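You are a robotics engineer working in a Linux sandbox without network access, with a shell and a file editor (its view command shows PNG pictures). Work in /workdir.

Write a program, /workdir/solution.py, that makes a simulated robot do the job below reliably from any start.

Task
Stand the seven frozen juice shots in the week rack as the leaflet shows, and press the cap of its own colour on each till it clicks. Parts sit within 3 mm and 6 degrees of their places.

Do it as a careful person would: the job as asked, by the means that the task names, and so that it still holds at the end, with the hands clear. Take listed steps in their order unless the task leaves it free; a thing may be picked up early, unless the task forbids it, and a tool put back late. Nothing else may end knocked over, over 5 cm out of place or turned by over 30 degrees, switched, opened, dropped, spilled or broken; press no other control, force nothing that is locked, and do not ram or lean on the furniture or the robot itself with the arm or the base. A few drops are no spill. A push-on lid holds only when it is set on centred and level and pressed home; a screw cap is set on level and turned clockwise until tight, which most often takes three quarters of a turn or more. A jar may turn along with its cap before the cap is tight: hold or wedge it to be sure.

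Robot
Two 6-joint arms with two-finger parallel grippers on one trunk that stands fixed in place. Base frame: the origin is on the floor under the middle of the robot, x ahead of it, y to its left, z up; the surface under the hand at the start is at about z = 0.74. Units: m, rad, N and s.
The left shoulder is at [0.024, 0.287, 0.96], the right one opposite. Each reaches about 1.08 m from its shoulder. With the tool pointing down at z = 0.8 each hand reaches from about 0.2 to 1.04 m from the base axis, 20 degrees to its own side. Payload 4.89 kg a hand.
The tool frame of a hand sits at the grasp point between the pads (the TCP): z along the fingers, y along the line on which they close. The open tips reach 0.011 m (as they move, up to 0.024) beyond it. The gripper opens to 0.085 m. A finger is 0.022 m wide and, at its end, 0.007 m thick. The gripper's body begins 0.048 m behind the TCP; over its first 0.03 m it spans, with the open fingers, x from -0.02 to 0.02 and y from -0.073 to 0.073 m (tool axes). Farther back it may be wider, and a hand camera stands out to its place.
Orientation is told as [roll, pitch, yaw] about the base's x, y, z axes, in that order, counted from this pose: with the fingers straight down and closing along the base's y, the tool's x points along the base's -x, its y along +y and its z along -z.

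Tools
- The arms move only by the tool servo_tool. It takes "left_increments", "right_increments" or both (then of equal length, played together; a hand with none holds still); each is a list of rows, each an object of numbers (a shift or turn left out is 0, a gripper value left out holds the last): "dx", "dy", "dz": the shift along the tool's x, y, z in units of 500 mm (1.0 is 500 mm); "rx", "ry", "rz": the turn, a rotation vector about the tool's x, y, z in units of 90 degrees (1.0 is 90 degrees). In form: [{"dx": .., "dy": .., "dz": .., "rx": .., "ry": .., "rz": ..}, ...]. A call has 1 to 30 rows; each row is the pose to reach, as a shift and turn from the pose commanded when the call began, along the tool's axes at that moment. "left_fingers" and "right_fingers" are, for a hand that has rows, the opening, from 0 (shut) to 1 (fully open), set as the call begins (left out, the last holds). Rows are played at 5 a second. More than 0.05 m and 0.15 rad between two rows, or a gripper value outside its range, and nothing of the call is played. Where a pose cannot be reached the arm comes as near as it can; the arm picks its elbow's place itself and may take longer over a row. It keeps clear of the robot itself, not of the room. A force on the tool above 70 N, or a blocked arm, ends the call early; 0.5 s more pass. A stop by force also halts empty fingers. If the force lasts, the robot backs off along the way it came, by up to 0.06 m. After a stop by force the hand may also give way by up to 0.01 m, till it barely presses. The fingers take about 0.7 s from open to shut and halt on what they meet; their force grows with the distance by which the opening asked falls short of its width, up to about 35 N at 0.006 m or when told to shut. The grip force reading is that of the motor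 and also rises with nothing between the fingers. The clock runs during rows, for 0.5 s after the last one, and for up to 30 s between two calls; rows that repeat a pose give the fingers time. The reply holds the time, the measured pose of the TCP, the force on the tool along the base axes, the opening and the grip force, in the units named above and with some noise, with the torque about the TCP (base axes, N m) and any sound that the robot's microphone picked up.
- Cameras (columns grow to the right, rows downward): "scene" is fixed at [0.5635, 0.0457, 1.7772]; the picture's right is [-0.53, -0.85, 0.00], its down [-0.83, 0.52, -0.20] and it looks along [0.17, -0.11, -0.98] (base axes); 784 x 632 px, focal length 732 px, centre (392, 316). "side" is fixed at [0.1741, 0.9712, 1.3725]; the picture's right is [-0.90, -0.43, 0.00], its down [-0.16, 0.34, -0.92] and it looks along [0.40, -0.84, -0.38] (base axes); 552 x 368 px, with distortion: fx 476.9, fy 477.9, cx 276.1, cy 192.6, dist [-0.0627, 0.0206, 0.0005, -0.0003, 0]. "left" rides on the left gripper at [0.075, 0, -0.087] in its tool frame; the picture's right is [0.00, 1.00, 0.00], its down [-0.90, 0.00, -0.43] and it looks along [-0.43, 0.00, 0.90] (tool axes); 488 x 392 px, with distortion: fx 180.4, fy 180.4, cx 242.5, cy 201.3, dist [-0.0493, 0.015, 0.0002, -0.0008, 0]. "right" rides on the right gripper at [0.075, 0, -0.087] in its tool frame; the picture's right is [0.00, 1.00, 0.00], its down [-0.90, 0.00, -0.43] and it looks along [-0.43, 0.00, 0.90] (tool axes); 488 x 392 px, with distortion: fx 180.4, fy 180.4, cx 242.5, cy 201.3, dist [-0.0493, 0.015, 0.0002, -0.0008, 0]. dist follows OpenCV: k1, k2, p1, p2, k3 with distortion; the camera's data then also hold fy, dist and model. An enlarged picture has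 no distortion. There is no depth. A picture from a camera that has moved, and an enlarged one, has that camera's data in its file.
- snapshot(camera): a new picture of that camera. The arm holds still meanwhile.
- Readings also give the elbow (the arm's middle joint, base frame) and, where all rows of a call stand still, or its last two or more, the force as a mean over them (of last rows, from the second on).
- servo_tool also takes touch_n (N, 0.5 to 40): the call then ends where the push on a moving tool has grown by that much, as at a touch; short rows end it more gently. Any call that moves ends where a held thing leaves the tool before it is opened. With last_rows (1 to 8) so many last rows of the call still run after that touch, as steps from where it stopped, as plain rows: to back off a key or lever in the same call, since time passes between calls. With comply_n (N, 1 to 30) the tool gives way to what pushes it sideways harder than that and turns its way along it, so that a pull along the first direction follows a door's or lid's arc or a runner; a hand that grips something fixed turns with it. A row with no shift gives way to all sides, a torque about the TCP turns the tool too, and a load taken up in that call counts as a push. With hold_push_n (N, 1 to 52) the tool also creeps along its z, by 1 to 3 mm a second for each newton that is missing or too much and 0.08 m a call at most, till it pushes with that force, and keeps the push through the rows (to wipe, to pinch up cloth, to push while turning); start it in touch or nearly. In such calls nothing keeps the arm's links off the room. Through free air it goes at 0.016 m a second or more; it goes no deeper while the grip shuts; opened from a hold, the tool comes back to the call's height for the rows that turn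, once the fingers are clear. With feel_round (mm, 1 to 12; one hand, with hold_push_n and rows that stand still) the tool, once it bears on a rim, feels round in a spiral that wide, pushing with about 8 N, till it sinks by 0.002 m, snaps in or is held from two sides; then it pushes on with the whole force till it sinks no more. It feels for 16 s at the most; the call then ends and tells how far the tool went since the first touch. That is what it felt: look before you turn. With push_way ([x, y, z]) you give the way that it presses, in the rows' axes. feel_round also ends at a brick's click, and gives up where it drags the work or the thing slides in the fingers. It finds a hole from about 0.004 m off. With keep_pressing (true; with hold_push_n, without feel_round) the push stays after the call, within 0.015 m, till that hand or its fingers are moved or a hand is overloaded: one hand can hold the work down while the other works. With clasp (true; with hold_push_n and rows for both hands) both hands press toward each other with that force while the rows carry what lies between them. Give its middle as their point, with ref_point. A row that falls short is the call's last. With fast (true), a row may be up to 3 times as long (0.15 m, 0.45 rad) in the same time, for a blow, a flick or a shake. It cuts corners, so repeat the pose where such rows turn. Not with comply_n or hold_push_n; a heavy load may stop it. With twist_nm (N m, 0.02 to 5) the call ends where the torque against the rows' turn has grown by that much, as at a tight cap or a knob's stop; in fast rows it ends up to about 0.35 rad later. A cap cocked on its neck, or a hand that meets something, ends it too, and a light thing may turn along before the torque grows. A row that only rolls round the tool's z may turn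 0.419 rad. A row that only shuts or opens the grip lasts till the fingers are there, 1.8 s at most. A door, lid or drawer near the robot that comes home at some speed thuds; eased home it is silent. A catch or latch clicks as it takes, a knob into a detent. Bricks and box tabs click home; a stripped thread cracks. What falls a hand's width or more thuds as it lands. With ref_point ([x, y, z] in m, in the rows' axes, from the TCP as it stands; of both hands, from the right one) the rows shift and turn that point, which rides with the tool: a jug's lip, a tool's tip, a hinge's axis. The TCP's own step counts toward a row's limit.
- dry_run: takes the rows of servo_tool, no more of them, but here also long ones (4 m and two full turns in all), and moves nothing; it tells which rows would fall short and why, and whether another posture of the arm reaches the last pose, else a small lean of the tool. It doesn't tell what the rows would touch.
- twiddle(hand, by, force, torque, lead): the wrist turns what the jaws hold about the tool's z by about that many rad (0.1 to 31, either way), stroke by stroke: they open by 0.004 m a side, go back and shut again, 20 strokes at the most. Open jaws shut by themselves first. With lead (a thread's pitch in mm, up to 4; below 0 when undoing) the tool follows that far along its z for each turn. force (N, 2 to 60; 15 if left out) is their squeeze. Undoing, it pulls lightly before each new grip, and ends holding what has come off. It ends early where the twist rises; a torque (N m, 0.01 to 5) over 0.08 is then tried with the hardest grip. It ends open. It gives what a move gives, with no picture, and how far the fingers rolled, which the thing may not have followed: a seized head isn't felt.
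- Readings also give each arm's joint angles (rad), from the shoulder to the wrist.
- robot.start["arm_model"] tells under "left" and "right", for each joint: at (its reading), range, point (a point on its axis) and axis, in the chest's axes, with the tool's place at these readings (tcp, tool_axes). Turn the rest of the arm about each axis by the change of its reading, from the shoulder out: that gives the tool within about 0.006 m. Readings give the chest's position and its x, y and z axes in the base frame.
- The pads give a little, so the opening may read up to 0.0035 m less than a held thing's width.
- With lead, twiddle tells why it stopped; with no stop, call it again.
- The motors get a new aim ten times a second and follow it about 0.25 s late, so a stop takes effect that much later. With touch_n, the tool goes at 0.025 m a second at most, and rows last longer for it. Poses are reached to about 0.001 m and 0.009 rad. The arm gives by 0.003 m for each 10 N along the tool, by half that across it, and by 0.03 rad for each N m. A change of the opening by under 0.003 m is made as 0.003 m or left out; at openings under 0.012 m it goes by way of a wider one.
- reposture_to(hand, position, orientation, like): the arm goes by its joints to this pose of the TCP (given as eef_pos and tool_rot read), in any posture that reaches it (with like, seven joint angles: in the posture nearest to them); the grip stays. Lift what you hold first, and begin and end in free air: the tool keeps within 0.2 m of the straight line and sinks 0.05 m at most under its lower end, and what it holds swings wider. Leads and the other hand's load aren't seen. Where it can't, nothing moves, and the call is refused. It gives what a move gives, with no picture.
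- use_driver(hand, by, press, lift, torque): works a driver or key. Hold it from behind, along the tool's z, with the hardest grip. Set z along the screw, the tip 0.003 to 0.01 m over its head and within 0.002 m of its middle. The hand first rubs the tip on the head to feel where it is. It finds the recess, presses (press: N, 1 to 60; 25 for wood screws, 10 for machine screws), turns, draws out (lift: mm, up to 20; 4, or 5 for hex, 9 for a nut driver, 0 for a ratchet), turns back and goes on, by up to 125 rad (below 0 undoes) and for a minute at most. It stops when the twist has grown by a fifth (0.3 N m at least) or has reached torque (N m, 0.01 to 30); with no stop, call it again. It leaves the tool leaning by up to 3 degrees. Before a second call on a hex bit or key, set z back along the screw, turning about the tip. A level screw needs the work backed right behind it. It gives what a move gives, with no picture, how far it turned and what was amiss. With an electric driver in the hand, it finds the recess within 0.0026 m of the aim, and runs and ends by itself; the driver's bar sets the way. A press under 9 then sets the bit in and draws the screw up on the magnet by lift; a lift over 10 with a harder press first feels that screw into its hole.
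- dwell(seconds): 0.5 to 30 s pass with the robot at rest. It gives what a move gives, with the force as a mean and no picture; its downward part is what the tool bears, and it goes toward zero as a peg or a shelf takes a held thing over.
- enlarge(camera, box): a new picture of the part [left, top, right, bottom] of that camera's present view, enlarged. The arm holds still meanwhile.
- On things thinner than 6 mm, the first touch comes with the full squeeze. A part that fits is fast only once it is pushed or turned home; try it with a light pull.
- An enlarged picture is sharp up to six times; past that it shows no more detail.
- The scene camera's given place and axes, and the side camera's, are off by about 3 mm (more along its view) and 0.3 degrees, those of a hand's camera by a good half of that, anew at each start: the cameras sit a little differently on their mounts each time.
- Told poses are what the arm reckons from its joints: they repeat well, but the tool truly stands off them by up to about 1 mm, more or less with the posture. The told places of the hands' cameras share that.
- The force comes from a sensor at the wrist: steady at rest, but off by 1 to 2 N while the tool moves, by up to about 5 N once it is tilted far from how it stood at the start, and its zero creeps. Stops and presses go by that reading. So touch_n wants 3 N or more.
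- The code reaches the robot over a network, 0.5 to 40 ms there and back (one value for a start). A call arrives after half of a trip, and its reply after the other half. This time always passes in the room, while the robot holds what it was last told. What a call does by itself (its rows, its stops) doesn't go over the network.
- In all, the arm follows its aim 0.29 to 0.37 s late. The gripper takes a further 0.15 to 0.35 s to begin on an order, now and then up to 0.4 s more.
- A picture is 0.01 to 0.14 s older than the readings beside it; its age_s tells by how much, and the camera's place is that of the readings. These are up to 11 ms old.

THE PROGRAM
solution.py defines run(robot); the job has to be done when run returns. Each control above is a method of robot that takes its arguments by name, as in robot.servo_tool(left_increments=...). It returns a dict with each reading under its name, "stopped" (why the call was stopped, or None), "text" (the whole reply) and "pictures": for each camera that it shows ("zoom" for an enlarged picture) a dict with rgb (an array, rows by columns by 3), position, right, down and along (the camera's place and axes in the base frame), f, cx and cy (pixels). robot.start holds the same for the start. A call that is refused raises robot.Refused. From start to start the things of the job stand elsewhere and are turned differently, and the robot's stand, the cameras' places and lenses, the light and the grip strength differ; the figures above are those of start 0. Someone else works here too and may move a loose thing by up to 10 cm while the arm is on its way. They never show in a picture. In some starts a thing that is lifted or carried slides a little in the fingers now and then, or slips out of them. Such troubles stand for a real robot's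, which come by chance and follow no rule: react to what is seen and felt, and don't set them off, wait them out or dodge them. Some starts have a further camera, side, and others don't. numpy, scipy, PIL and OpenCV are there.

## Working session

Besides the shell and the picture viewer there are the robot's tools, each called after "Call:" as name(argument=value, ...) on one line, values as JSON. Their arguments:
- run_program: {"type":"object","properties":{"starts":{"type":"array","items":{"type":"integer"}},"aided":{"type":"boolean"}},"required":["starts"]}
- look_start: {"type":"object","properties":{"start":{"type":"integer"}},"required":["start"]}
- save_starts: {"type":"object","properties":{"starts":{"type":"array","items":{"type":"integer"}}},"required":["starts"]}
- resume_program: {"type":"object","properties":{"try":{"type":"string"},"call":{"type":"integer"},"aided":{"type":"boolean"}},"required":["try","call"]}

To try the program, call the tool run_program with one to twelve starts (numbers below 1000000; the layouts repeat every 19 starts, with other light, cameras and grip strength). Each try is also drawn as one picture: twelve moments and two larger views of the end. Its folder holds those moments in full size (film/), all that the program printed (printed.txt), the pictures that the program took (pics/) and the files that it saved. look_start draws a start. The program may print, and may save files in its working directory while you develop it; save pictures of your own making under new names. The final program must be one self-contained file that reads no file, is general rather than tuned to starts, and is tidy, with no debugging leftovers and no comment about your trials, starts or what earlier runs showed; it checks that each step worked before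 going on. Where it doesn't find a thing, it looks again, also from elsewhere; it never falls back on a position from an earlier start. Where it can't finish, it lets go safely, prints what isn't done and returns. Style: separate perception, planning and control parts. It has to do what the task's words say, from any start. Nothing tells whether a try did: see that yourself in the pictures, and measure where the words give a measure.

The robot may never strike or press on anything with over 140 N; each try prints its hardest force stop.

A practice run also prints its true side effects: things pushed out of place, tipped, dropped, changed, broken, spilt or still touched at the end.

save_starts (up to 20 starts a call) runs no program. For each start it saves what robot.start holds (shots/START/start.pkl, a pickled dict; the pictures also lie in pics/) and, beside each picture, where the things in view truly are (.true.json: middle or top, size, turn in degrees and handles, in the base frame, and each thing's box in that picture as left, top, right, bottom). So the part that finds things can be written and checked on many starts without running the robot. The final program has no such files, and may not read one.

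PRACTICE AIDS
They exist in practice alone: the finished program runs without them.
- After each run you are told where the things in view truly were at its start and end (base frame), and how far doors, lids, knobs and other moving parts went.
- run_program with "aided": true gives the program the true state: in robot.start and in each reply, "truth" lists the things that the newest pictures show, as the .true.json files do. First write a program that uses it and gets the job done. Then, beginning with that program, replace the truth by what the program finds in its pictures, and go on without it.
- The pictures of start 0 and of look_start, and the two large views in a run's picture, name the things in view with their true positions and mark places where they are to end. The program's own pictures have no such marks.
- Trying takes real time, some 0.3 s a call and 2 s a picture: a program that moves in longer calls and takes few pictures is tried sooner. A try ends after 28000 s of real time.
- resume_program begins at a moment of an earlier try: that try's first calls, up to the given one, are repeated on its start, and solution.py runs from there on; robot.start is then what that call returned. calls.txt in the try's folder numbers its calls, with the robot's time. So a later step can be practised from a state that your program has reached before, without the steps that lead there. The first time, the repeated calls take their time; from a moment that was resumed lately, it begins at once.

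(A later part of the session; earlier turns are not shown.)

```bash
cd /workdir && sed -n 420,900p dev/p2_see.py
```

```text
                      (0.002, 0.002), 0.001, hidden, finest=0.0001)[0]
    return np.append(xy, middle[2]), support


# ---- Bottles and caps ----------------------------------------------------------------

def sight_parts(view, hidden):
    """Places in a wide view that may hold a part: for each, the likeliest bottle and cap."""
    sightings, things = [], view.off_table * (1 - hidden)
    for kind in (CAP, BOTTLE):
        for xy, support in fit(view, standing(kind, view, TABLE, 1), *SEARCH_AREA, 0.004, hidden,
                               keep=200, finest=0.0005):
            if support < 0.4:
                break
            part = Part(kind, None, np.append(xy, TABLE))
            table, plain = table_tone(view, part)
            tone, uneven = part_tone(view, part, table)
            rays = np.stack([part.ring(radius, HEIGHT[kind] / 2)
                             for radius in np.arange(0.04, 0.1, 0.002)])
            enclosed = view.sample(things, rays, outside=1.0).max(0).mean()
            merit = (support - 0.4 * (1 - plain) - max(enclosed - 0.7, 0.0)
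                     - (3 * uneven if kind == CAP else 0.0))
            sightings.append((merit, part, tone))
    sites = []
    for merit, part, tone in sorted(sightings, key=lambda sighting: -sighting[0]):
        way = unit(part.middle - view.origin)
        for first, site in sites:
            if np.linalg.norm(np.cross(first.middle - view.origin, way)) < 0.024:
                site.setdefault(part.kind, (merit, part, tone))
                break
        else:
            sites.append((part, {part.kind: (merit, part, tone)}))
    return sites


def name_parts(sites, wanted):
    """Gives each wanted (kind, colour) the site that suits it, where there is one."""
    costs = np.full((len(wanted), len(sites) + len(wanted)), -LEAST_MERIT)
    for (i, (kind, colour)), (j, site) in itertools.product(enumerate(wanted), enumerate(sites)):
        merit, _, tone = site.get(kind, (-1.0, None, np.zeros(3)))
        costs[i, j] = 1.5 * colour_miss(tone, kind, colour) - merit
    return [replace(sites[j][wanted[i][0]][1], colour=wanted[i][1])
            for i, j in zip(*optimize.linear_sum_assignment(costs)) if j < len(sites)]


def fit_standing(view, part, span, hidden):
    """A part with an upright axis near where it is thought to be, and its support."""
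    xy, support = fit(view, standing(part.kind, view, part.foot[2], 3), part.base[:2],
                      (span, span), 0.0015, hidden, keep=5)[0]
    return replace(part, base=np.append(xy, part.base[2])), support


def fit_lying(view, part, span, turn, hidden):
    """A part on its side, within span and turn of how it is thought to lie, and its support."""
    half, lever = HEIGHT[part.kind] / 2, max(HEIGHT[part.kind] / 2, RADIUS[part.kind])

    def base_and_axis(values):
        axis = heading(values[..., 2] / lever)
        return values * (1, 1, 0) + part.middle[2] * UP - half * axis, axis

    def outline(detail):
        return lambda values: part_outline(part.kind, *base_and_axis(values), view.origin, detail)

    guesses = fit(view, outline(1), (*part.middle[:2], lever * bearing(part.axis)),
                  (span, span, lever * turn), 0.004, hidden, keep=5, finest=0.001)
    values, support = best_of(fit(view, outline(3), guess, np.full(3, 0.003), 0.0015, hidden)[0]
                              for guess, _ in guesses)
    base, axis = base_and_axis(values)
    return replace(part, base=base, axis=axis), support


def fit_held(view, part):
    """A part between the fingers, near where it is thought to be, and its support."""
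    ray, closing = unit(part.middle - view.origin), view.tool[:, 1]
    ways = np.array([unit(np.cross(ray, closing)), closing, 3 * ray])

    def outline(values):
        return part_outline(part.kind, part.base + values @ ways, part.axis, view.origin, 3)

    values, support = fit(view, outline, np.zeros(3), (0.007, 0.001, 0.002), 0.001,
                          finest=0.0001)[0]
    return replace(part, base=part.base + (values * (1, 1, 0.6)) @ ways), support


def orient_cap(view, cap, hidden):
    """The cap with its axis toward its closed face, told by the face that the camera sees."""
    if (view.origin - cap.middle) @ cap.axis < 0:
        cap = cap.flipped()
    bores = np.stack([polygon(cap.ring(CAP_BORE + offset, HEIGHT[CAP], 24), 1.0)
                      for offset in (-0.0005, 0.0, 0.0005)])
    hollow = view.support(bores, 0.0003 / view.pixel_size(cap.middle), hidden).max() > 0.35
    return cap.flipped() if hollow else cap


class Label:
    """What the views so far tell about the way that a bottle's label faces."""
    WAYS = np.radians(np.arange(360))

    def __init__(self, colour):
        self.only_print = colour == "white"     # white paper does not show on white juice
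        self.votes = np.zeros(360)              # for each way: label (+) or bare bottle (-)

    def observe(self, view, bottle, hidden):
        out = heading(self.WAYS)
        rows = (0.0365, 0.0415) if self.only_print else (0.035, 0.043)
        band, below, above = (
            bottle.base + 0.0178 * out[:, None] + np.linspace(*heights, 9)[:, None] * UP
            for heights in (rows, (0.028, 0.031), (0.047, 0.050)))
        bare = (view.tones(below) + view.tones(above)).mean(1, keepdims=True) / 2
        change = view.tones(band) - bare
        if self.only_print:
            dark = ndimage.uniform_filter(-change.mean(2), 2).max(1)
            mark = ndimage.grey_closing(dark, 9, mode="wrap") / 0.16
        else:
            mark = np.linalg.norm(change, axis=2).mean(1) / 0.5
        facing = (unit((view.origin - band[:, 0]) * (1, 1, 0)) * out).sum(1)
        covered = view.sample(hidden, np.hstack([below, band, above]), outside=1.0).max(1)
        weight = np.clip(3 * (facing - 0.45), 0, 1) * (1 - covered)
        self.votes += weight * (2 * np.minimum(mark, 1) - 1)

    def turn(self, angle):
        """The bottle was turned; what is seen from now on counts for more."""
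        self.votes = 0.5 * np.roll(self.votes, round(math.degrees(angle)))

    def likely(self):
        """The ways that the label may face."""
        width = 89 if self.only_print else 103
        merit = width * ndimage.uniform_filter1d(self.votes, width, mode="wrap")
        return self.WAYS[merit >= merit.max() - 1.5]

    @property
    def way(self):
        return float(np.angle(np.exp(1j * self.likely()).sum()))

    @property
    def doubt(self):
        return np.abs(wrap(self.likely() - self.way)).max()

    def worth(self, sides):
        """For looks from these sides: the chance that they show the label."""
        return np.clip(3 * np.cos(np.subtract.outer(sides, self.likely())) - 0.5, 0, 1).mean(-1)


# ---- The table as a whole ------------------------------------------------------------

class Clutter:
    """Where other things stand on the table, as a map of the distance to them."""
    CELL, CORNER, SIZE = 0.004, np.array([0.2, -0.8]), (280, 400)

    def __init__(self, view, known):
        things = cv2.morphologyEx(view.off_table * (1 - known), cv2.MORPH_CLOSE, np.ones((5, 5)))
        things = ndimage.binary_opening(ndimage.binary_fill_holes(things), np.ones((5, 5)))
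        cells = self.CORNER + self.CELL * np.moveaxis(np.indices(self.SIZE), 0, -1)
        self.taken = sum(view.sample(np.float32(things), np.dstack([cells, np.full(self.SIZE, z)]))
                         for z in (TABLE, TABLE + 0.025)) > 0.5
        self.distances = self.CELL * (ndimage.distance_transform_edt(~self.taken) - 0.5)

    def distance(self, points):
        cells = (np.atleast_2d(points)[:, :2] - self.CORNER) / self.CELL
        return ndimage.map_coordinates(self.distances, cells.T, order=1, mode="nearest")

    def small_things(self):
        """The places of the things that are about as large as a bottle or cap."""
        _, _, stats, middles = cv2.connectedComponentsWithStats(np.uint8(self.taken))
        areas = stats[:, cv2.CC_STAT_AREA] * self.CELL ** 2
        return [np.append(self.CORNER + self.CELL * middle[::-1], TABLE)
                for middle in middles[(areas > 0.0002) & (areas < 0.006)]]


class Bench:
    """What is known of the table: the leaflet, the rack, the parts and the other things."""

    def __init__(self, leaflet, rack, colours):
        self.leaflet, self.rack, self.colours = leaflet, rack, colours
        self.keys = list(itertools.product((BOTTLE, CAP), colours))
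        self.placed = set()     # the keys of the parts that are where they belong
        self.loose = {}         # the other parts whose places are known, by their keys
        self.last_seen = {}     # where each part rested or was lost last
        self.clutter = self.first_clutter = self._overview = None
        self._explained = []    # hulls of the job's own things in the overview

    def seat(self, key):
        """A part as it is to stand in the end."""
        kind, colour = key
        z = HOLE_FLOOR + (CAP_SEAT if kind == CAP else 0.0)
        return Part(kind, colour, self.rack.to_base(HOLES[self.colours.index(colour)], z))

    @property
    def front(self):
        """The way that the rack's writing faces, and the labels in the leaflet with it."""
        return self.rack.yaw - np.pi / 2

    @property
    def parts(self):
        return [*map(self.seat, self.placed), *self.loose.values()]

    def survey(self, view):
        """Bring the places up to date from a view of the whole table."""
        self._follow_rack(view)
        seated = [part_hull(self.seat(key), 0.006) for key in self.placed]
        sites = sight_parts(view, view.cover(leaflet_hull(self.leaflet, 0.005),
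                                             rack_hull(self.rack, 0.003), *seated))
        sites = [site for first, site in sites
                 if not self.first_clutter or self.first_clutter.distance(first.base) > 0]
        for part in name_parts(sites, [key for key in self.keys if key not in self.placed]):
            before = self.loose.get(part.key)
            if before is None or distance(before.base, part.base) > 0.008:
                self.loose[part.key] = part
            self.last_seen.setdefault(part.key, part.foot)
        self._overview = view
        self._explained = [leaflet_hull(self.leaflet, 0.012), rack_hull(self.rack, 0.008), *seated]
        self._explain(*self.loose.values())
        self.first_clutter = self.first_clutter or self.clutter

    def _follow_rack(self, view):
        hidden = view.cover(leaflet_hull(self.leaflet))
        empty = HOLES[[(BOTTLE, colour) not in self.placed for colour in self.colours]]
        guesses = [guess for guess in rack_guesses(view, hidden)
                   if abs(wrap(guess.yaw - self.rack.yaw)) < np.pi / 2]
        rack, _ = best_of(fit_rack(view, guess, hidden, empty) for guess in [self.rack, *guesses])
        if distance(rack_hull(rack), rack_hull(self.rack)).max() > 0.008:
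            self.rack = rack

    def _explain(self, *parts):
        self._explained += [part_hull(part, 0.008) for part in parts]
        self.clutter = Clutter(self._overview, self._overview.cover(*self._explained))

    def note(self, part):
        """The part was seen, or set down, at this place."""
        self.loose[part.key], self.last_seen[part.key] = part, part.foot
        self._explain(part)

    def level(self, point):
        """The height of the surface at a place."""
        return RACK_TOP if (np.abs(self.rack.to_local(point)) < RACK_HALF).all() else TABLE

    def places_to_search(self, key):
        """Places where a part may rest, each with how far round it to search; likely first."""
        seat = self.seat(key).base
        last = self.last_seen.get(key, seat)
        if key in self.loose:
            yield self.loose[key].foot, 0.02
        if distance(last[:2], seat[:2]) < 0.03:
            yield seat, 0.006
        for place in sorted(self.clutter.small_things(), key=lambda p: distance(p, last))[:4]:
            yield place, 0.028
        steps = sorted(itertools.product(range(-2, 3), repeat=2), key=np.linalg.norm)
        for xy in last[:2] + 0.09 * np.array(steps[:13]):
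            yield np.append(xy, self.level(xy)), 0.055

    def hidden(self, view, part, *more):
        """A mask of the fingers, the parts of other colours and any more parts."""
        others = [other for other in self.parts if other.colour != part.colour]
        return view.cover(*(part_hull(other, 0.002) for other in (*others, *more)))

    def recognise(self, view, key, place, span):
        """The part within span of a place, however it stands or lies there, or None."""
        kind, colour = key
        upright = Part(kind, colour, place)
        on_side = Part(kind, colour, place + (-HEIGHT[kind] / 2, 0, RADIUS[kind]), heading(0.0))
        hidden = self.hidden(view, upright)
        fits = [fit_standing(view, upright, span, hidden)]
        if math.isclose(place[2], self.level(place)):
            fits.append(fit_lying(view, on_side, span, np.pi, hidden))
        part, support = best_of(fits)
        if support < LEAST_SUPPORT[kind]:
            return None
        if math.isclose(place[2], TABLE) and not has_colour(view, part, table_tone(view, part)[0]):
            return None
        if kind == CAP:
            return orient_cap(view, part, hidden)
        before = self.loose.get(key)
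        same = before and before.label and distance(before.base, part.base) < 0.006
        part.label = before.label if same else Label(colour)
        if part.upright:
            part.label.observe(view, part, hidden)
        return part

    def confirm(self, view, part, span):
        """The part within span of where and how it is thought to rest, or None."""
        hidden = self.hidden(view, part)
        part, support = (fit_lying(view, part, span, 0.2, hidden) if part.lying
                         else fit_standing(view, part, span, hidden))
        if support < LEAST_SUPPORT[part.kind]:
            return None
        if part.label and part.upright:
            part.label.observe(view, part, hidden)
        return part

    def shows_seated(self, view, key):
        """Whether a view of the whole table shows a placed part, or the cap on it, in its seat."""
        top = self.seat((CAP, key[1]) if (CAP, key[1]) in self.placed else key)
        return has_colour(view, top, np.median(view.tones(self.rack.to_base(
            (RACK_HALF + 0.03) * np.vstack([CORNERS, np.eye(2), -np.eye(2)]), TABLE)), 0))

    def find_seat(self, view, held):
        """Where a held part's base has to go, from a view of its hole or bottle, or None."""
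        hidden = self.hidden(view, held, held)
        if held.kind == CAP:
            bottle, support = fit_standing(view, self.seat((BOTTLE, held.colour)), 0.012, hidden)
            return bottle.base + CAP_SEAT * UP if support > LEAST_SUPPORT[BOTTLE] else None
        rack, support = fit_rack(view, self.rack, hidden)
        if support < 0.55:
            return None
        self.rack = rack
        hole, support = fit_hole(view, self.seat(held.key).base, hidden)
        return hole if support > 0.55 else None
```

```bash
cd /workdir && cat dev/p3_plan.py dev/p4_ctrl.py
```

```text
# ======================================================================================
# Planning
# ======================================================================================

TRAVEL_TIPS = CLUTTER_TOP + 0.012   # empty fingers travel this high
CARRY_HEIGHT = {BOTTLE: CLUTTER_TOP, CAP: CLUTTER_TOP + 0.02}
MIN_GAP, GOOD_GAP = 0.002, 0.02     # clearance that is needed, and that is liked
PICK_OPENING = {BOTTLE: 0.049, CAP: 0.046}
RELEASE_OPENING = {BOTTLE: 0.043, CAP: 0.038}
LOOK_OPENING = 0.07
YAWS = np.radians(np.arange(-180, 180, 5))
TILTS = np.radians([0, 10, 18, 26, 34, 42])
SWING_TILTS = np.radians([34, 42, 50, 58])
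PARK = np.array([0.36, 0.39, 0.95])     # a resting left hand; the right one rests opposite
PARKED_RADIUS = 0.09


def tool_axes(yaw, tilt):
    """Axes of a hand that closes level, its fingers leaning by tilt toward heading yaw."""
    yaw, tilt = np.broadcast_arrays(yaw, tilt)
    ahead, left = heading(yaw), heading(yaw + np.pi / 2)
    along = np.sin(tilt)[..., None] * ahead - np.cos(tilt)[..., None] * UP
    return np.stack([np.cross(left, along), left, along], -1)


@dataclass
class Pose:
    """One hand pose, or many of them when tcp and yaw are arrays."""
    tcp: np.ndarray
    yaw: float
    tilt: float

    def __getitem__(self, index):
        return Pose(self.tcp[index], self.yaw[index], self.tilt)

    @property
    def axes(self):
        return tool_axes(self.yaw, self.tilt)

    def shifted(self, shift):
        return replace(self, tcp=self.tcp + shift)

    def at_height(self, z):
        return self.shifted(np.multiply.outer(z - self.tcp[..., 2], UP))

    def to_base(self, points):
        return self.tcp[..., None, :] + np.einsum("...ij,nj->...ni", self.axes, points)


class Reach:
    """What one arm can reach in the posture that it starts in, from the arm's model."""

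    def __init__(self, model, chest):
        points, axes = np.array(model["point"]) + chest, np.array(model["axis"])
        tcp, across = np.array(model["tcp"]) + chest, axes[1]
        self.base = np.append(points[0, :2], points[1, 2])
        self.offset = (points[5] - self.base) @ across
        self.hand_length = abs((tcp - points[5]) @ axes[6])
        self.wrist_length = abs((tcp - points[5]) @ axes[5])
        self.links = [np.linalg.norm(np.cross(points[j] - points[i], across))
                      for i, j in ((1, 3), (3, 4))]
        self.park = Pose(PARK * (1, np.sign(self.base[1]), 1), 0.0, 0.0)

    def bearing(self, point):
        return bearing(point - self.base)

    def unwound(self, pose):
        """The pose with its yaw counted so that the wrist stays within its stops."""
        outward = self.bearing(pose.tcp)
        return replace(pose, yaw=outward + wrap(pose.yaw - outward))

    def solve(self, pose):
        """Whether the poses are reached, and the wrist, forearm and elbow there as balls."""
        axes = pose.axes
        wrist = pose.tcp - self.hand_length * axes[..., 2]
        out = distance(wrist[..., :2], self.base[:2])
        swing = self.bearing(wrist) - np.arcsin(np.clip(self.offset / out, -1, 1))
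        ahead, across = heading(swing), heading(swing + np.pi / 2)
        link = unit(np.cross(axes[..., 2], across))
        knuckle = wrist - self.wrist_length * link
        forearm_end = knuckle - self.offset * across
        span = forearm_end - self.base
        stretch = np.linalg.norm(span, axis=-1)
        roll = np.arccos(np.clip(-(axes[..., 0] * link).sum(-1), -1, 1))
        reached = ((stretch < sum(self.links) - 0.012) & ((span * ahead).sum(-1) > 0.1)
                   & (stretch > 0.2) & (roll < math.radians(163))
                   & (np.abs(pose.yaw - swing) < math.radians(170)))
        upper, lower = self.links
        cosine = (upper ** 2 + stretch ** 2 - lower ** 2) / (2 * upper * stretch)
        rise = np.arctan2(span[..., 2], (span * ahead).sum(-1)) + np.arccos(np.clip(cosine, -1, 1))
        elbow = self.base + upper * (np.cos(rise)[..., None] * ahead + np.sin(rise)[..., None] * UP)
        points = np.stack([wrist, knuckle, forearm_end, (forearm_end + elbow) / 2, elbow], -2)
        return reached, points, np.array([0.062, 0.065, 0.06, 0.05, 0.075])

    def hulls(self, pose):
        """The hand and forearm at a pose, as the hulls that hide things from a camera."""
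        balls, (_, points, radii) = hand_balls(FULL_OPENING), self.solve(pose)
        joints = ball_hulls(points, radii + 0.015)
        return [*ball_hulls(pose.to_base(balls[:, :3]), balls[:, 3] + 0.004),
                *map(np.vstack, zip(joints, joints[1:]))]


def prism_gap(outside, top, z):
    """Distance to an upright prism, given the level distance to its outline."""
    above = z - top
    return (np.hypot(np.maximum(outside, 0), np.maximum(above, 0))
            + np.minimum(np.maximum(outside, above), 0))


def box_outside(local, half):
    over = np.abs(local) - half
    return np.linalg.norm(np.maximum(over, 0), axis=-1) + np.minimum(over.max(-1), 0)


class Room:
    """Everything on the bench that the robot has to stay clear of, but for the spared parts."""

    def __init__(self, bench, *spared):
        self.rack, self.leaflet, self.clutter = bench.rack, bench.leaflet, bench.clutter
        self.parts = [part for part in bench.parts if part.key not in spared]
        sideways = [place[1] for place in bench.last_seen.values()]
        self.right_limit = min(-0.56, min(sideways, default=0.0) - 0.09)
        self.left_limit = max(0.55, max(sideways, default=0.0) + 0.22)

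    def gap(self, points):
        """Distance from each point to the nearest obstacle other than the table top."""
        y, z = points[..., 1], points[..., 2]
        gap = np.minimum(y - self.right_limit, self.left_limit - y)
        gap = np.minimum(gap, self._leaflet_gap(points))
        low = z < CLUTTER_TOP + 0.09
        gap[low] = np.minimum(gap[low], self._table_things_gap(points[low]))
        return gap

    def _leaflet_gap(self, points):
        local, z = self.leaflet.to_local(points), points[..., 2] - TABLE
        sine, cosine = math.sin(LEAFLET_SLOPE), math.cos(LEAFLET_SLOPE)
        front = np.maximum(z * cosine - local[..., 1] * sine, z - LEAFLET_LENGTH * sine)
        board = prism_gap(np.abs(local[..., 0]) - LEAFLET_WIDTH / 2, 0.0, front)
        return np.minimum(board - 0.005, LEAFLET_DEPTH - local[..., 1])

    def _table_things_gap(self, points):
        z = points[:, 2]
        gap = prism_gap(box_outside(self.rack.to_local(points), RACK_HALF), RACK_TOP, z)
        gap = np.minimum(gap, prism_gap(self.clutter.distance(points), CLUTTER_TOP, z))
        for part in self.parts:
            d = points - part.base
            along = d @ part.axis
            out = np.sqrt(np.maximum((d * d).sum(-1) - along ** 2, 0))
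            pieces = ((RADIUS[CAP], HEIGHT[CAP]),) if part.kind == CAP else (
                (RADIUS[BOTTLE], SHOULDER), (NECK_RADIUS, HEIGHT[BOTTLE]))
            for radius, top in pieces:
                gap = np.minimum(gap, prism_gap(out - radius, top / 2, np.abs(along - top / 2)))
        return gap

    def clearance(self, reach, pose, balls):
        """Clearance of hand and arm at the poses; minus infinity where they are not reached."""
        reached, arm, arm_radii = reach.solve(pose)
        points = np.concatenate([pose.to_base(balls[:, :3]), arm], -2)
        radii = np.concatenate([balls[:, 3], arm_radii])
        reached = reached & ((points[..., 2] - radii).min(-1) > TABLE + 0.001)
        clearance = np.full(np.shape(reached), -np.inf)
        points = points[reached]
        other_hand = distance(points[..., :2], reach.park.tcp[:2] * (1, -1))
        gap = np.minimum(self.gap(points), other_hand - PARKED_RADIUS)
        clearance[reached] = (gap - radii).min(-1)
        return clearance


def hover(pose, opening):
    """The pose raised, if need be, till the finger tips are at travelling height."""
    tips = finger_tip(opening) * np.cos(pose.tilt) + 0.011 * np.abs(np.sin(pose.tilt))
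    return pose.at_height(np.maximum(pose.tcp[..., 2], TRAVEL_TIPS + tips))


def lift_of(part):
    """How far a part is raised for carrying."""
    return CARRY_HEIGHT[part.kind] - part.foot[2]


def station_cost(room, reach, pose, opening, lift=0.0):
    """Cost of working at each pose and rising from it; infinite where that cannot be done."""
    pose, balls = reach.unwound(pose), hand_balls(opening)
    top = hover(pose.shifted(lift * UP), opening)
    gap = np.minimum(room.clearance(reach, pose, balls), room.clearance(reach, top, balls))
    tight = np.clip(1 - gap / GOOD_GAP, 0, 1)
    cost = 1.5 * tight ** 2 + 0.1 * (pose.yaw - reach.bearing(pose.tcp)) ** 2
    return np.where(gap >= MIN_GAP, cost, np.inf)


# ---- Looks ---------------------------------------------------------------------------

def in_sight(room, poses, point):
    """Whether a hand's camera sees the point from each pose, past the hand and the room."""
    ray = unit(np.einsum("ni,nij->nj", point - poses.tcp, poses.axes) - CAMERA)
    right, down, along = CAMERA_AXES @ ray.T
    balls = finger_balls(LOOK_OPENING)
    ways = balls[:, :3] - CAMERA
    apart = np.arccos(ray @ unit(ways).T) - balls[:, 3] / np.linalg.norm(ways, axis=1)
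    eyes = poses.to_base(CAMERA[None])
    line = eyes + np.linspace(0, 0.9, 10)[:, None] * (point - eyes)
    return ((np.abs(right) < 0.8 * along) & (down > -0.65 * along) & (down < 0.15 * along)
            & (apart.min(1) > 0.13) & (room.gap(line).min(1) > 0.004))


def plan_look(room, reaches, point, worth=np.zeros_like, busy=None):
    """A hand's side and pose for a look down at a point, or None.

    worth rates the sides from which the camera may look. The busy hand is liked.
    """
    sides, swivels, ranges = (grid.ravel() for grid in np.meshgrid(
        YAWS[::3], np.radians([-80, -40, 0, 40, 80]), (0.09, 0.115)))
    eyes = point * (1, 1, 0) + ranges[:, None] * heading(sides)
    best, least = None, np.inf
    for (side, reach), tilt in itertools.product(reaches.items(), (0.0, 0.3, 0.6)):
        poses = Pose(eyes, sides + np.pi + swivels, tilt)
        poses = hover(poses.shifted(-poses.axes @ CAMERA), LOOK_OPENING)
        costs = 0.5 * np.abs(swivels) + tilt - 5 * worth(sides) + 0.5 * (side != busy)
        fair = np.flatnonzero(in_sight(room, poses, point) & (costs < least))
        costs = costs[fair] + station_cost(room, reach, poses[fair], LOOK_OPENING)
        if costs.min(initial=np.inf) < least:
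            best, least = (side, poses[fair[costs.argmin()]]), costs.min()
    return best


# ---- Picks and places ----------------------------------------------------------------

@dataclass
class Grip:
    """How the pads hold a part that stands: the hand's tilt, and how high they take it."""
    kind: str
    tilt: float
    height: float

    def poses(self, middle, yaws, lean=0.0):
        """The hand on a part with this middle, whose top leans toward the hand's heading."""
        axes = math.cos(lean) * UP + math.sin(lean) * heading(yaws)
        depth = finger_tip(2 * RADIUS[self.kind]) - (0.009 if self.kind == BOTTLE else 0.006)
        held_at = middle + (self.height - HEIGHT[self.kind] / 2) * axes
        tilt = self.tilt - lean
        return Pose(held_at - depth * tool_axes(yaws, tilt)[..., 2], yaws, tilt)


def grips(kind, tilts):
    """The grips for a kind of part, each with a cost: upright and deep ones are best."""
    for tilt in tilts:
        if kind == CAP:
            yield Grip(kind, tilt, 0.0092 + 0.006 * abs(math.sin(tilt))), 2.0 * abs(tilt)
        else:
            for height, cost in ((0.049, 0.0), (0.054, 0.15), (0.058, 0.5)):
                yield Grip(kind, tilt, height), abs(tilt) + cost


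@dataclass
class Hop:
    """One pick and place: the hand, its poses at both ends, and the part as it then rests."""
    side: str
    pick: Pose
    place: Pose
    goal: Part
    cost: float

    @property
    def turn(self):
        return wrap(self.place.yaw - self.pick.yaw)


def cheapest_hop(room, reaches, part, goal, choices):
    """The best hop, or None, among choices of (picks, places, the cost of each such pair)."""
    best = None
    for (picks, places, costs), (side, reach) in itertools.product(choices, reaches.items()):
        least = best.cost if best else np.inf
        if costs.min() >= least:
            continue
        costs = costs + station_cost(room, reach, picks, PICK_OPENING[part.kind],
                                     lift_of(part))[:, None]
        if costs.min() >= least:
            continue
        costs = costs + station_cost(room, reach, places, RELEASE_OPENING[part.kind], lift_of(goal))
        i, j = np.unravel_index(costs.argmin(), costs.shape)
        if costs[i, j] < least:
            best = Hop(side, picks[i], places[j], goal, costs[i, j])
    return best


def plan_hop(room, reaches, part, base, turn=None, slack=0.0):
    """The best way to stand an upright part on base, or None.

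    turn is the angle by which the part has to turn on the way (None: any will do).
    With slack, a hop may miss that angle, at a cost of slack for each radian.
    """
    goal, miss = replace(part, base=base), np.abs(wrap(np.subtract.outer(YAWS, YAWS)))
    if turn is None:
        pairing = 0.05 * miss
    else:
        pairing = slack * miss if slack else np.where(miss < 1e-6, 0.0, np.inf)
    choices = [(grip.poses(part.middle, YAWS), grip.poses(goal.middle, YAWS + (turn or 0.0)),
                cost + pairing) for grip, cost in grips(part.kind, TILTS)]
    return cheapest_hop(room, reaches, part, goal, choices)


def plan_swing(room, reaches, part, spot):
    """The best way to set a fallen part on spot a quarter turn nearer to upright, or None."""
    height = HEIGHT[part.kind] / 2 if part.lying else RADIUS[part.kind]
    middle, choices = spot + height * UP, []
    for way in (1, -1):
        for grip, _ in grips(part.kind, way * SWING_TILTS):
            if part.lying:
                yaws = bearing(way * part.axis[None])
                picks, places = (grip.poses(part.middle, yaws, way * np.pi / 2),
                                 grip.poses(middle, YAWS))
            else:
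                picks, places = (grip.poses(part.middle, YAWS),
                                 grip.poses(middle, YAWS, way * np.pi / 2))
            steepest = max(abs(picks.tilt), abs(places.tilt))
            turns = np.abs(wrap(np.subtract.outer(picks.yaw, places.yaw)))
            choices.append((picks, places, 2 * steepest + 10 * grip.height + 0.1 * turns))
    hop = cheapest_hop(room, reaches, part, Part(*part.key, spot), choices)
    if hop:
        axis = hop.place.axes @ (part.axis @ hop.pick.axes)
        hop.goal = Part(*part.key, middle - HEIGHT[part.kind] / 2 * axis, axis)
    return hop


def free_spot(room, near):
    """A free place on the table that both hands reach: roomy, and near the given point."""
    x, y = np.meshgrid(np.arange(0.48, 0.76, 0.02), np.arange(-0.24, 0.25, 0.02))
    spots = np.column_stack([x.ravel(), y.ravel(), np.full(x.size, TABLE)])
    room_round = np.minimum(room.gap(spots + 0.01 * UP), 0.085)
    return spots[np.argmax(room_round - 0.1 * distance(spots, near))]


def plan_next_hop(room, reaches, part, seat, turn):
    """The hop to the seat if that goes well, else the first of two by way of a free spot."""
    direct = plan_hop(room, reaches, part, seat, turn)
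    if direct and direct.cost < 2.0:
        return direct
    first = plan_hop(room, reaches, part, free_spot(room, (part.base + seat) / 2), turn, slack=0.5)
    if not (first and direct):
        return first or direct
    second = plan_hop(room, reaches, first.goal, seat, turn and turn - first.turn)
    return first if second and max(first.cost, second.cost) + 0.8 < direct.cost else direct


def plan_press(room, reaches, cap):
    """A hand's side and pose whose shut finger tips touch the middle of a cap's top, or None."""
    choices = []
    for (side, reach), tilt in itertools.product(reaches.items(), TILTS):
        lowest = np.array([0.009 if tilt else 0.0, 0.0, finger_tip(0.0)])
        poses = Pose(cap.base + HEIGHT[CAP] * UP - tool_axes(YAWS, tilt) @ lowest, YAWS, tilt)
        costs = 2 * tilt + station_cost(room, reach, poses, 0.0)
        choices.append((costs.min(), side, poses[costs.argmin()]))
    cost, side, pose = min(choices, key=lambda choice: choice[0])
    return (side, pose) if np.isfinite(cost) else None


# ---- Routes --------------------------------------------------------------------------

def blend(start, end, share):
    """Poses on the straight way from start to end."""
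    share = np.asarray(share, float)
    return Pose(start.tcp + share[..., None] * (end.tcp - start.tcp),
                start.yaw + share * (end.yaw - start.yaw),
                start.tilt + share * (end.tilt - start.tilt))


def plan_route(room, reach, start, end, balls):
    """Way points from start to end that keep clear of the room, or None."""
    at_ends = room.clearance(reach, blend(start, end, (0.0, 1.0)), balls)
    margin = min(0.009, max(at_ends[0], 0.0), at_ends[1]) - 0.001

    def is_clear(a, b):
        steps = max(distance(b.tcp, a.tcp) / 0.015, abs(b.yaw - a.yaw) / 0.1, 2)
        between = blend(a, b, np.linspace(0, 1, int(steps) + 2)[1:-1])
        return room.clearance(reach, between, balls).min() >= margin

    def drawn_in(pose, by):
        return pose.shifted(-by * heading(reach.bearing(pose.tcp)))

    if np.isinf(margin):
        return None
    if is_clear(start, end):
        return [end]
    for rise in (0.0, 0.03):
        for out, back in sorted(itertools.product((0.0, 0.06, 0.12, 0.2, 0.3), repeat=2), key=sum):
            first = drawn_in(start, out).shifted(rise * UP)
            second = drawn_in(end, back).shifted(rise * UP)
            for middle in ([], [replace(first, yaw=end.yaw, tilt=end.tilt)],
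                           [replace(second, yaw=start.yaw, tilt=start.tilt)]):
                route = [start, first, *middle, second, end]
                if all(is_clear(a, b) for a, b in zip(route, route[1:])):
                    return route[1:]
    return None


# ======================================================================================
# Control
# ======================================================================================

HAND_DOWN = np.diag([-1.0, 1.0, -1.0])      # tool axes from which the orientation is counted
ROW_SHIFT, ROW_TURN, MAX_ROWS = 0.045, 0.135, 30


class Hand:
    """One arm with its gripper: moves it through poses and keeps its last readings."""

    def __init__(self, robot, side):
        self.robot, self.side = robot, side
        self.reach = Reach(robot.start["arm_model"][side], np.array(robot.start["chest position"]))
        self.shut = False       # whether the fingers were last told to shut
        self.clicks = 0         # how many snaps and clicks its moves have made
        self._read(robot.start)
        self._trust_readings()

    def _read(self, reply):
        side = self.side
        self.tcp = np.array(reply[f"{side}_eef_pos"])
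        self.axes = Rotation.from_euler("xyz", reply[f"{side}_tool_rot"]).as_matrix() @ HAND_DOWN
        self.opening = reply[f"{side}_grip_width"]
        self.stopped = reply["stopped"]
        self.clicks += sum("heard" in line and ("snap" in line or "click" in line)
                           for line in reply["text"].splitlines())

    def _trust_readings(self):
        """Take the measured pose as the commanded one."""
        left, along = self.axes[:, 1], self.axes[:, 2]
        yaw = math.atan2(-left[0], left[1])
        tilt = math.atan2(along @ heading(yaw), -along[2])
        self.pose = self.reach.unwound(Pose(self.tcp.copy(), yaw, tilt))
        self._aim_axes = self.axes.copy()

    def _play(self, poses, opening=None, **options):
        """One servo call through the poses. Tells whether it ran to its end."""
        rows = []
        for pose in poses:
            shift = self._aim_axes.T @ (pose.tcp - self.pose.tcp) / 0.5
            turn = Rotation.from_matrix(self._aim_axes.T @ pose.axes).as_rotvec() / (np.pi / 2)
            rows.append(dict(zip(("dx", "dy", "dz", "rx", "ry", "rz"),
                                 map(float, (*shift, *turn)))))
        options[f"{self.side}_increments"] = rows
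        if opening is not None:
            options[f"{self.side}_fingers"] = float(opening / FULL_OPENING)
            self.shut = opening == 0
        self._read(self.robot.servo_tool(**options))
        self.pose, self._aim_axes = poses[-1], poses[-1].axes
        if self.stopped or "hold_push_n" in options:
            self._trust_readings()
        return not self.stopped

    @property
    def holding(self):
        return self.shut and self.opening > 0.02

    def move(self, route, opening=None, pace=1.0):
        """Go through the way points, starting and stopping softly. Tells whether it got through."""
        poses, start = [], self.pose
        for end in route:
            turn = abs(end.yaw - start.yaw) + abs(end.tilt - start.tilt)
            length = max(distance(end.tcp, start.tcp) / ROW_SHIFT, turn / ROW_TURN) / pace
            if length > 1e-3:
                steps = np.ones(math.ceil(length) + (length > 1))
                steps[[0, -1]] = 0.5
                poses += [blend(start, end, share) for share in np.cumsum(steps) / steps.sum()]
            start = end
        poses.append(start)
        size = math.ceil(len(poses) / math.ceil(len(poses) / MAX_ROWS))
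        return all(self._play(poses[i:i + size], opening) for i in range(0, len(poses), size))

    def shift(self, by, pace=0.5):
        return self.move([self.pose.shifted(by)], pace=pace)

    def miss(self, point, target):
        """The way from a point of the tool frame to the target, by the readings."""
        return target - self.tcp - self.axes @ point

    def centre(self, point, target):
        """Bring a point of the tool frame right over or under the target."""
        for _ in range(3):
            miss = self.miss(point, target) * (1, 1, 0)
            if np.linalg.norm(miss) < 0.0005 or not self.shift(miss):
                break

    def lower(self, by, touch=4.0):
        """Go straight down gently. Tells whether it got there without touching anything."""
        end, rows = self.pose.shifted(-by * UP), np.clip(math.ceil(by / 0.004), 1, MAX_ROWS)
        return self._play([blend(self.pose, end, (row + 1) / rows) for row in range(rows)],
                          touch_n=touch)

    def set_fingers(self, opening):
        self._play([self.pose] * 4, opening)

    def push_down(self, force, **options):
        """Creep down till the push has that force."""
        way = (-UP @ self._aim_axes).tolist()
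        self._play([self.pose] * 10, hold_push_n=force, push_way=way, **options)

    def relax(self):
        """Stop pressing: aim at where the hand is."""
        self.move([self.pose.at_height(self.tcp[2])], pace=0.2)
```

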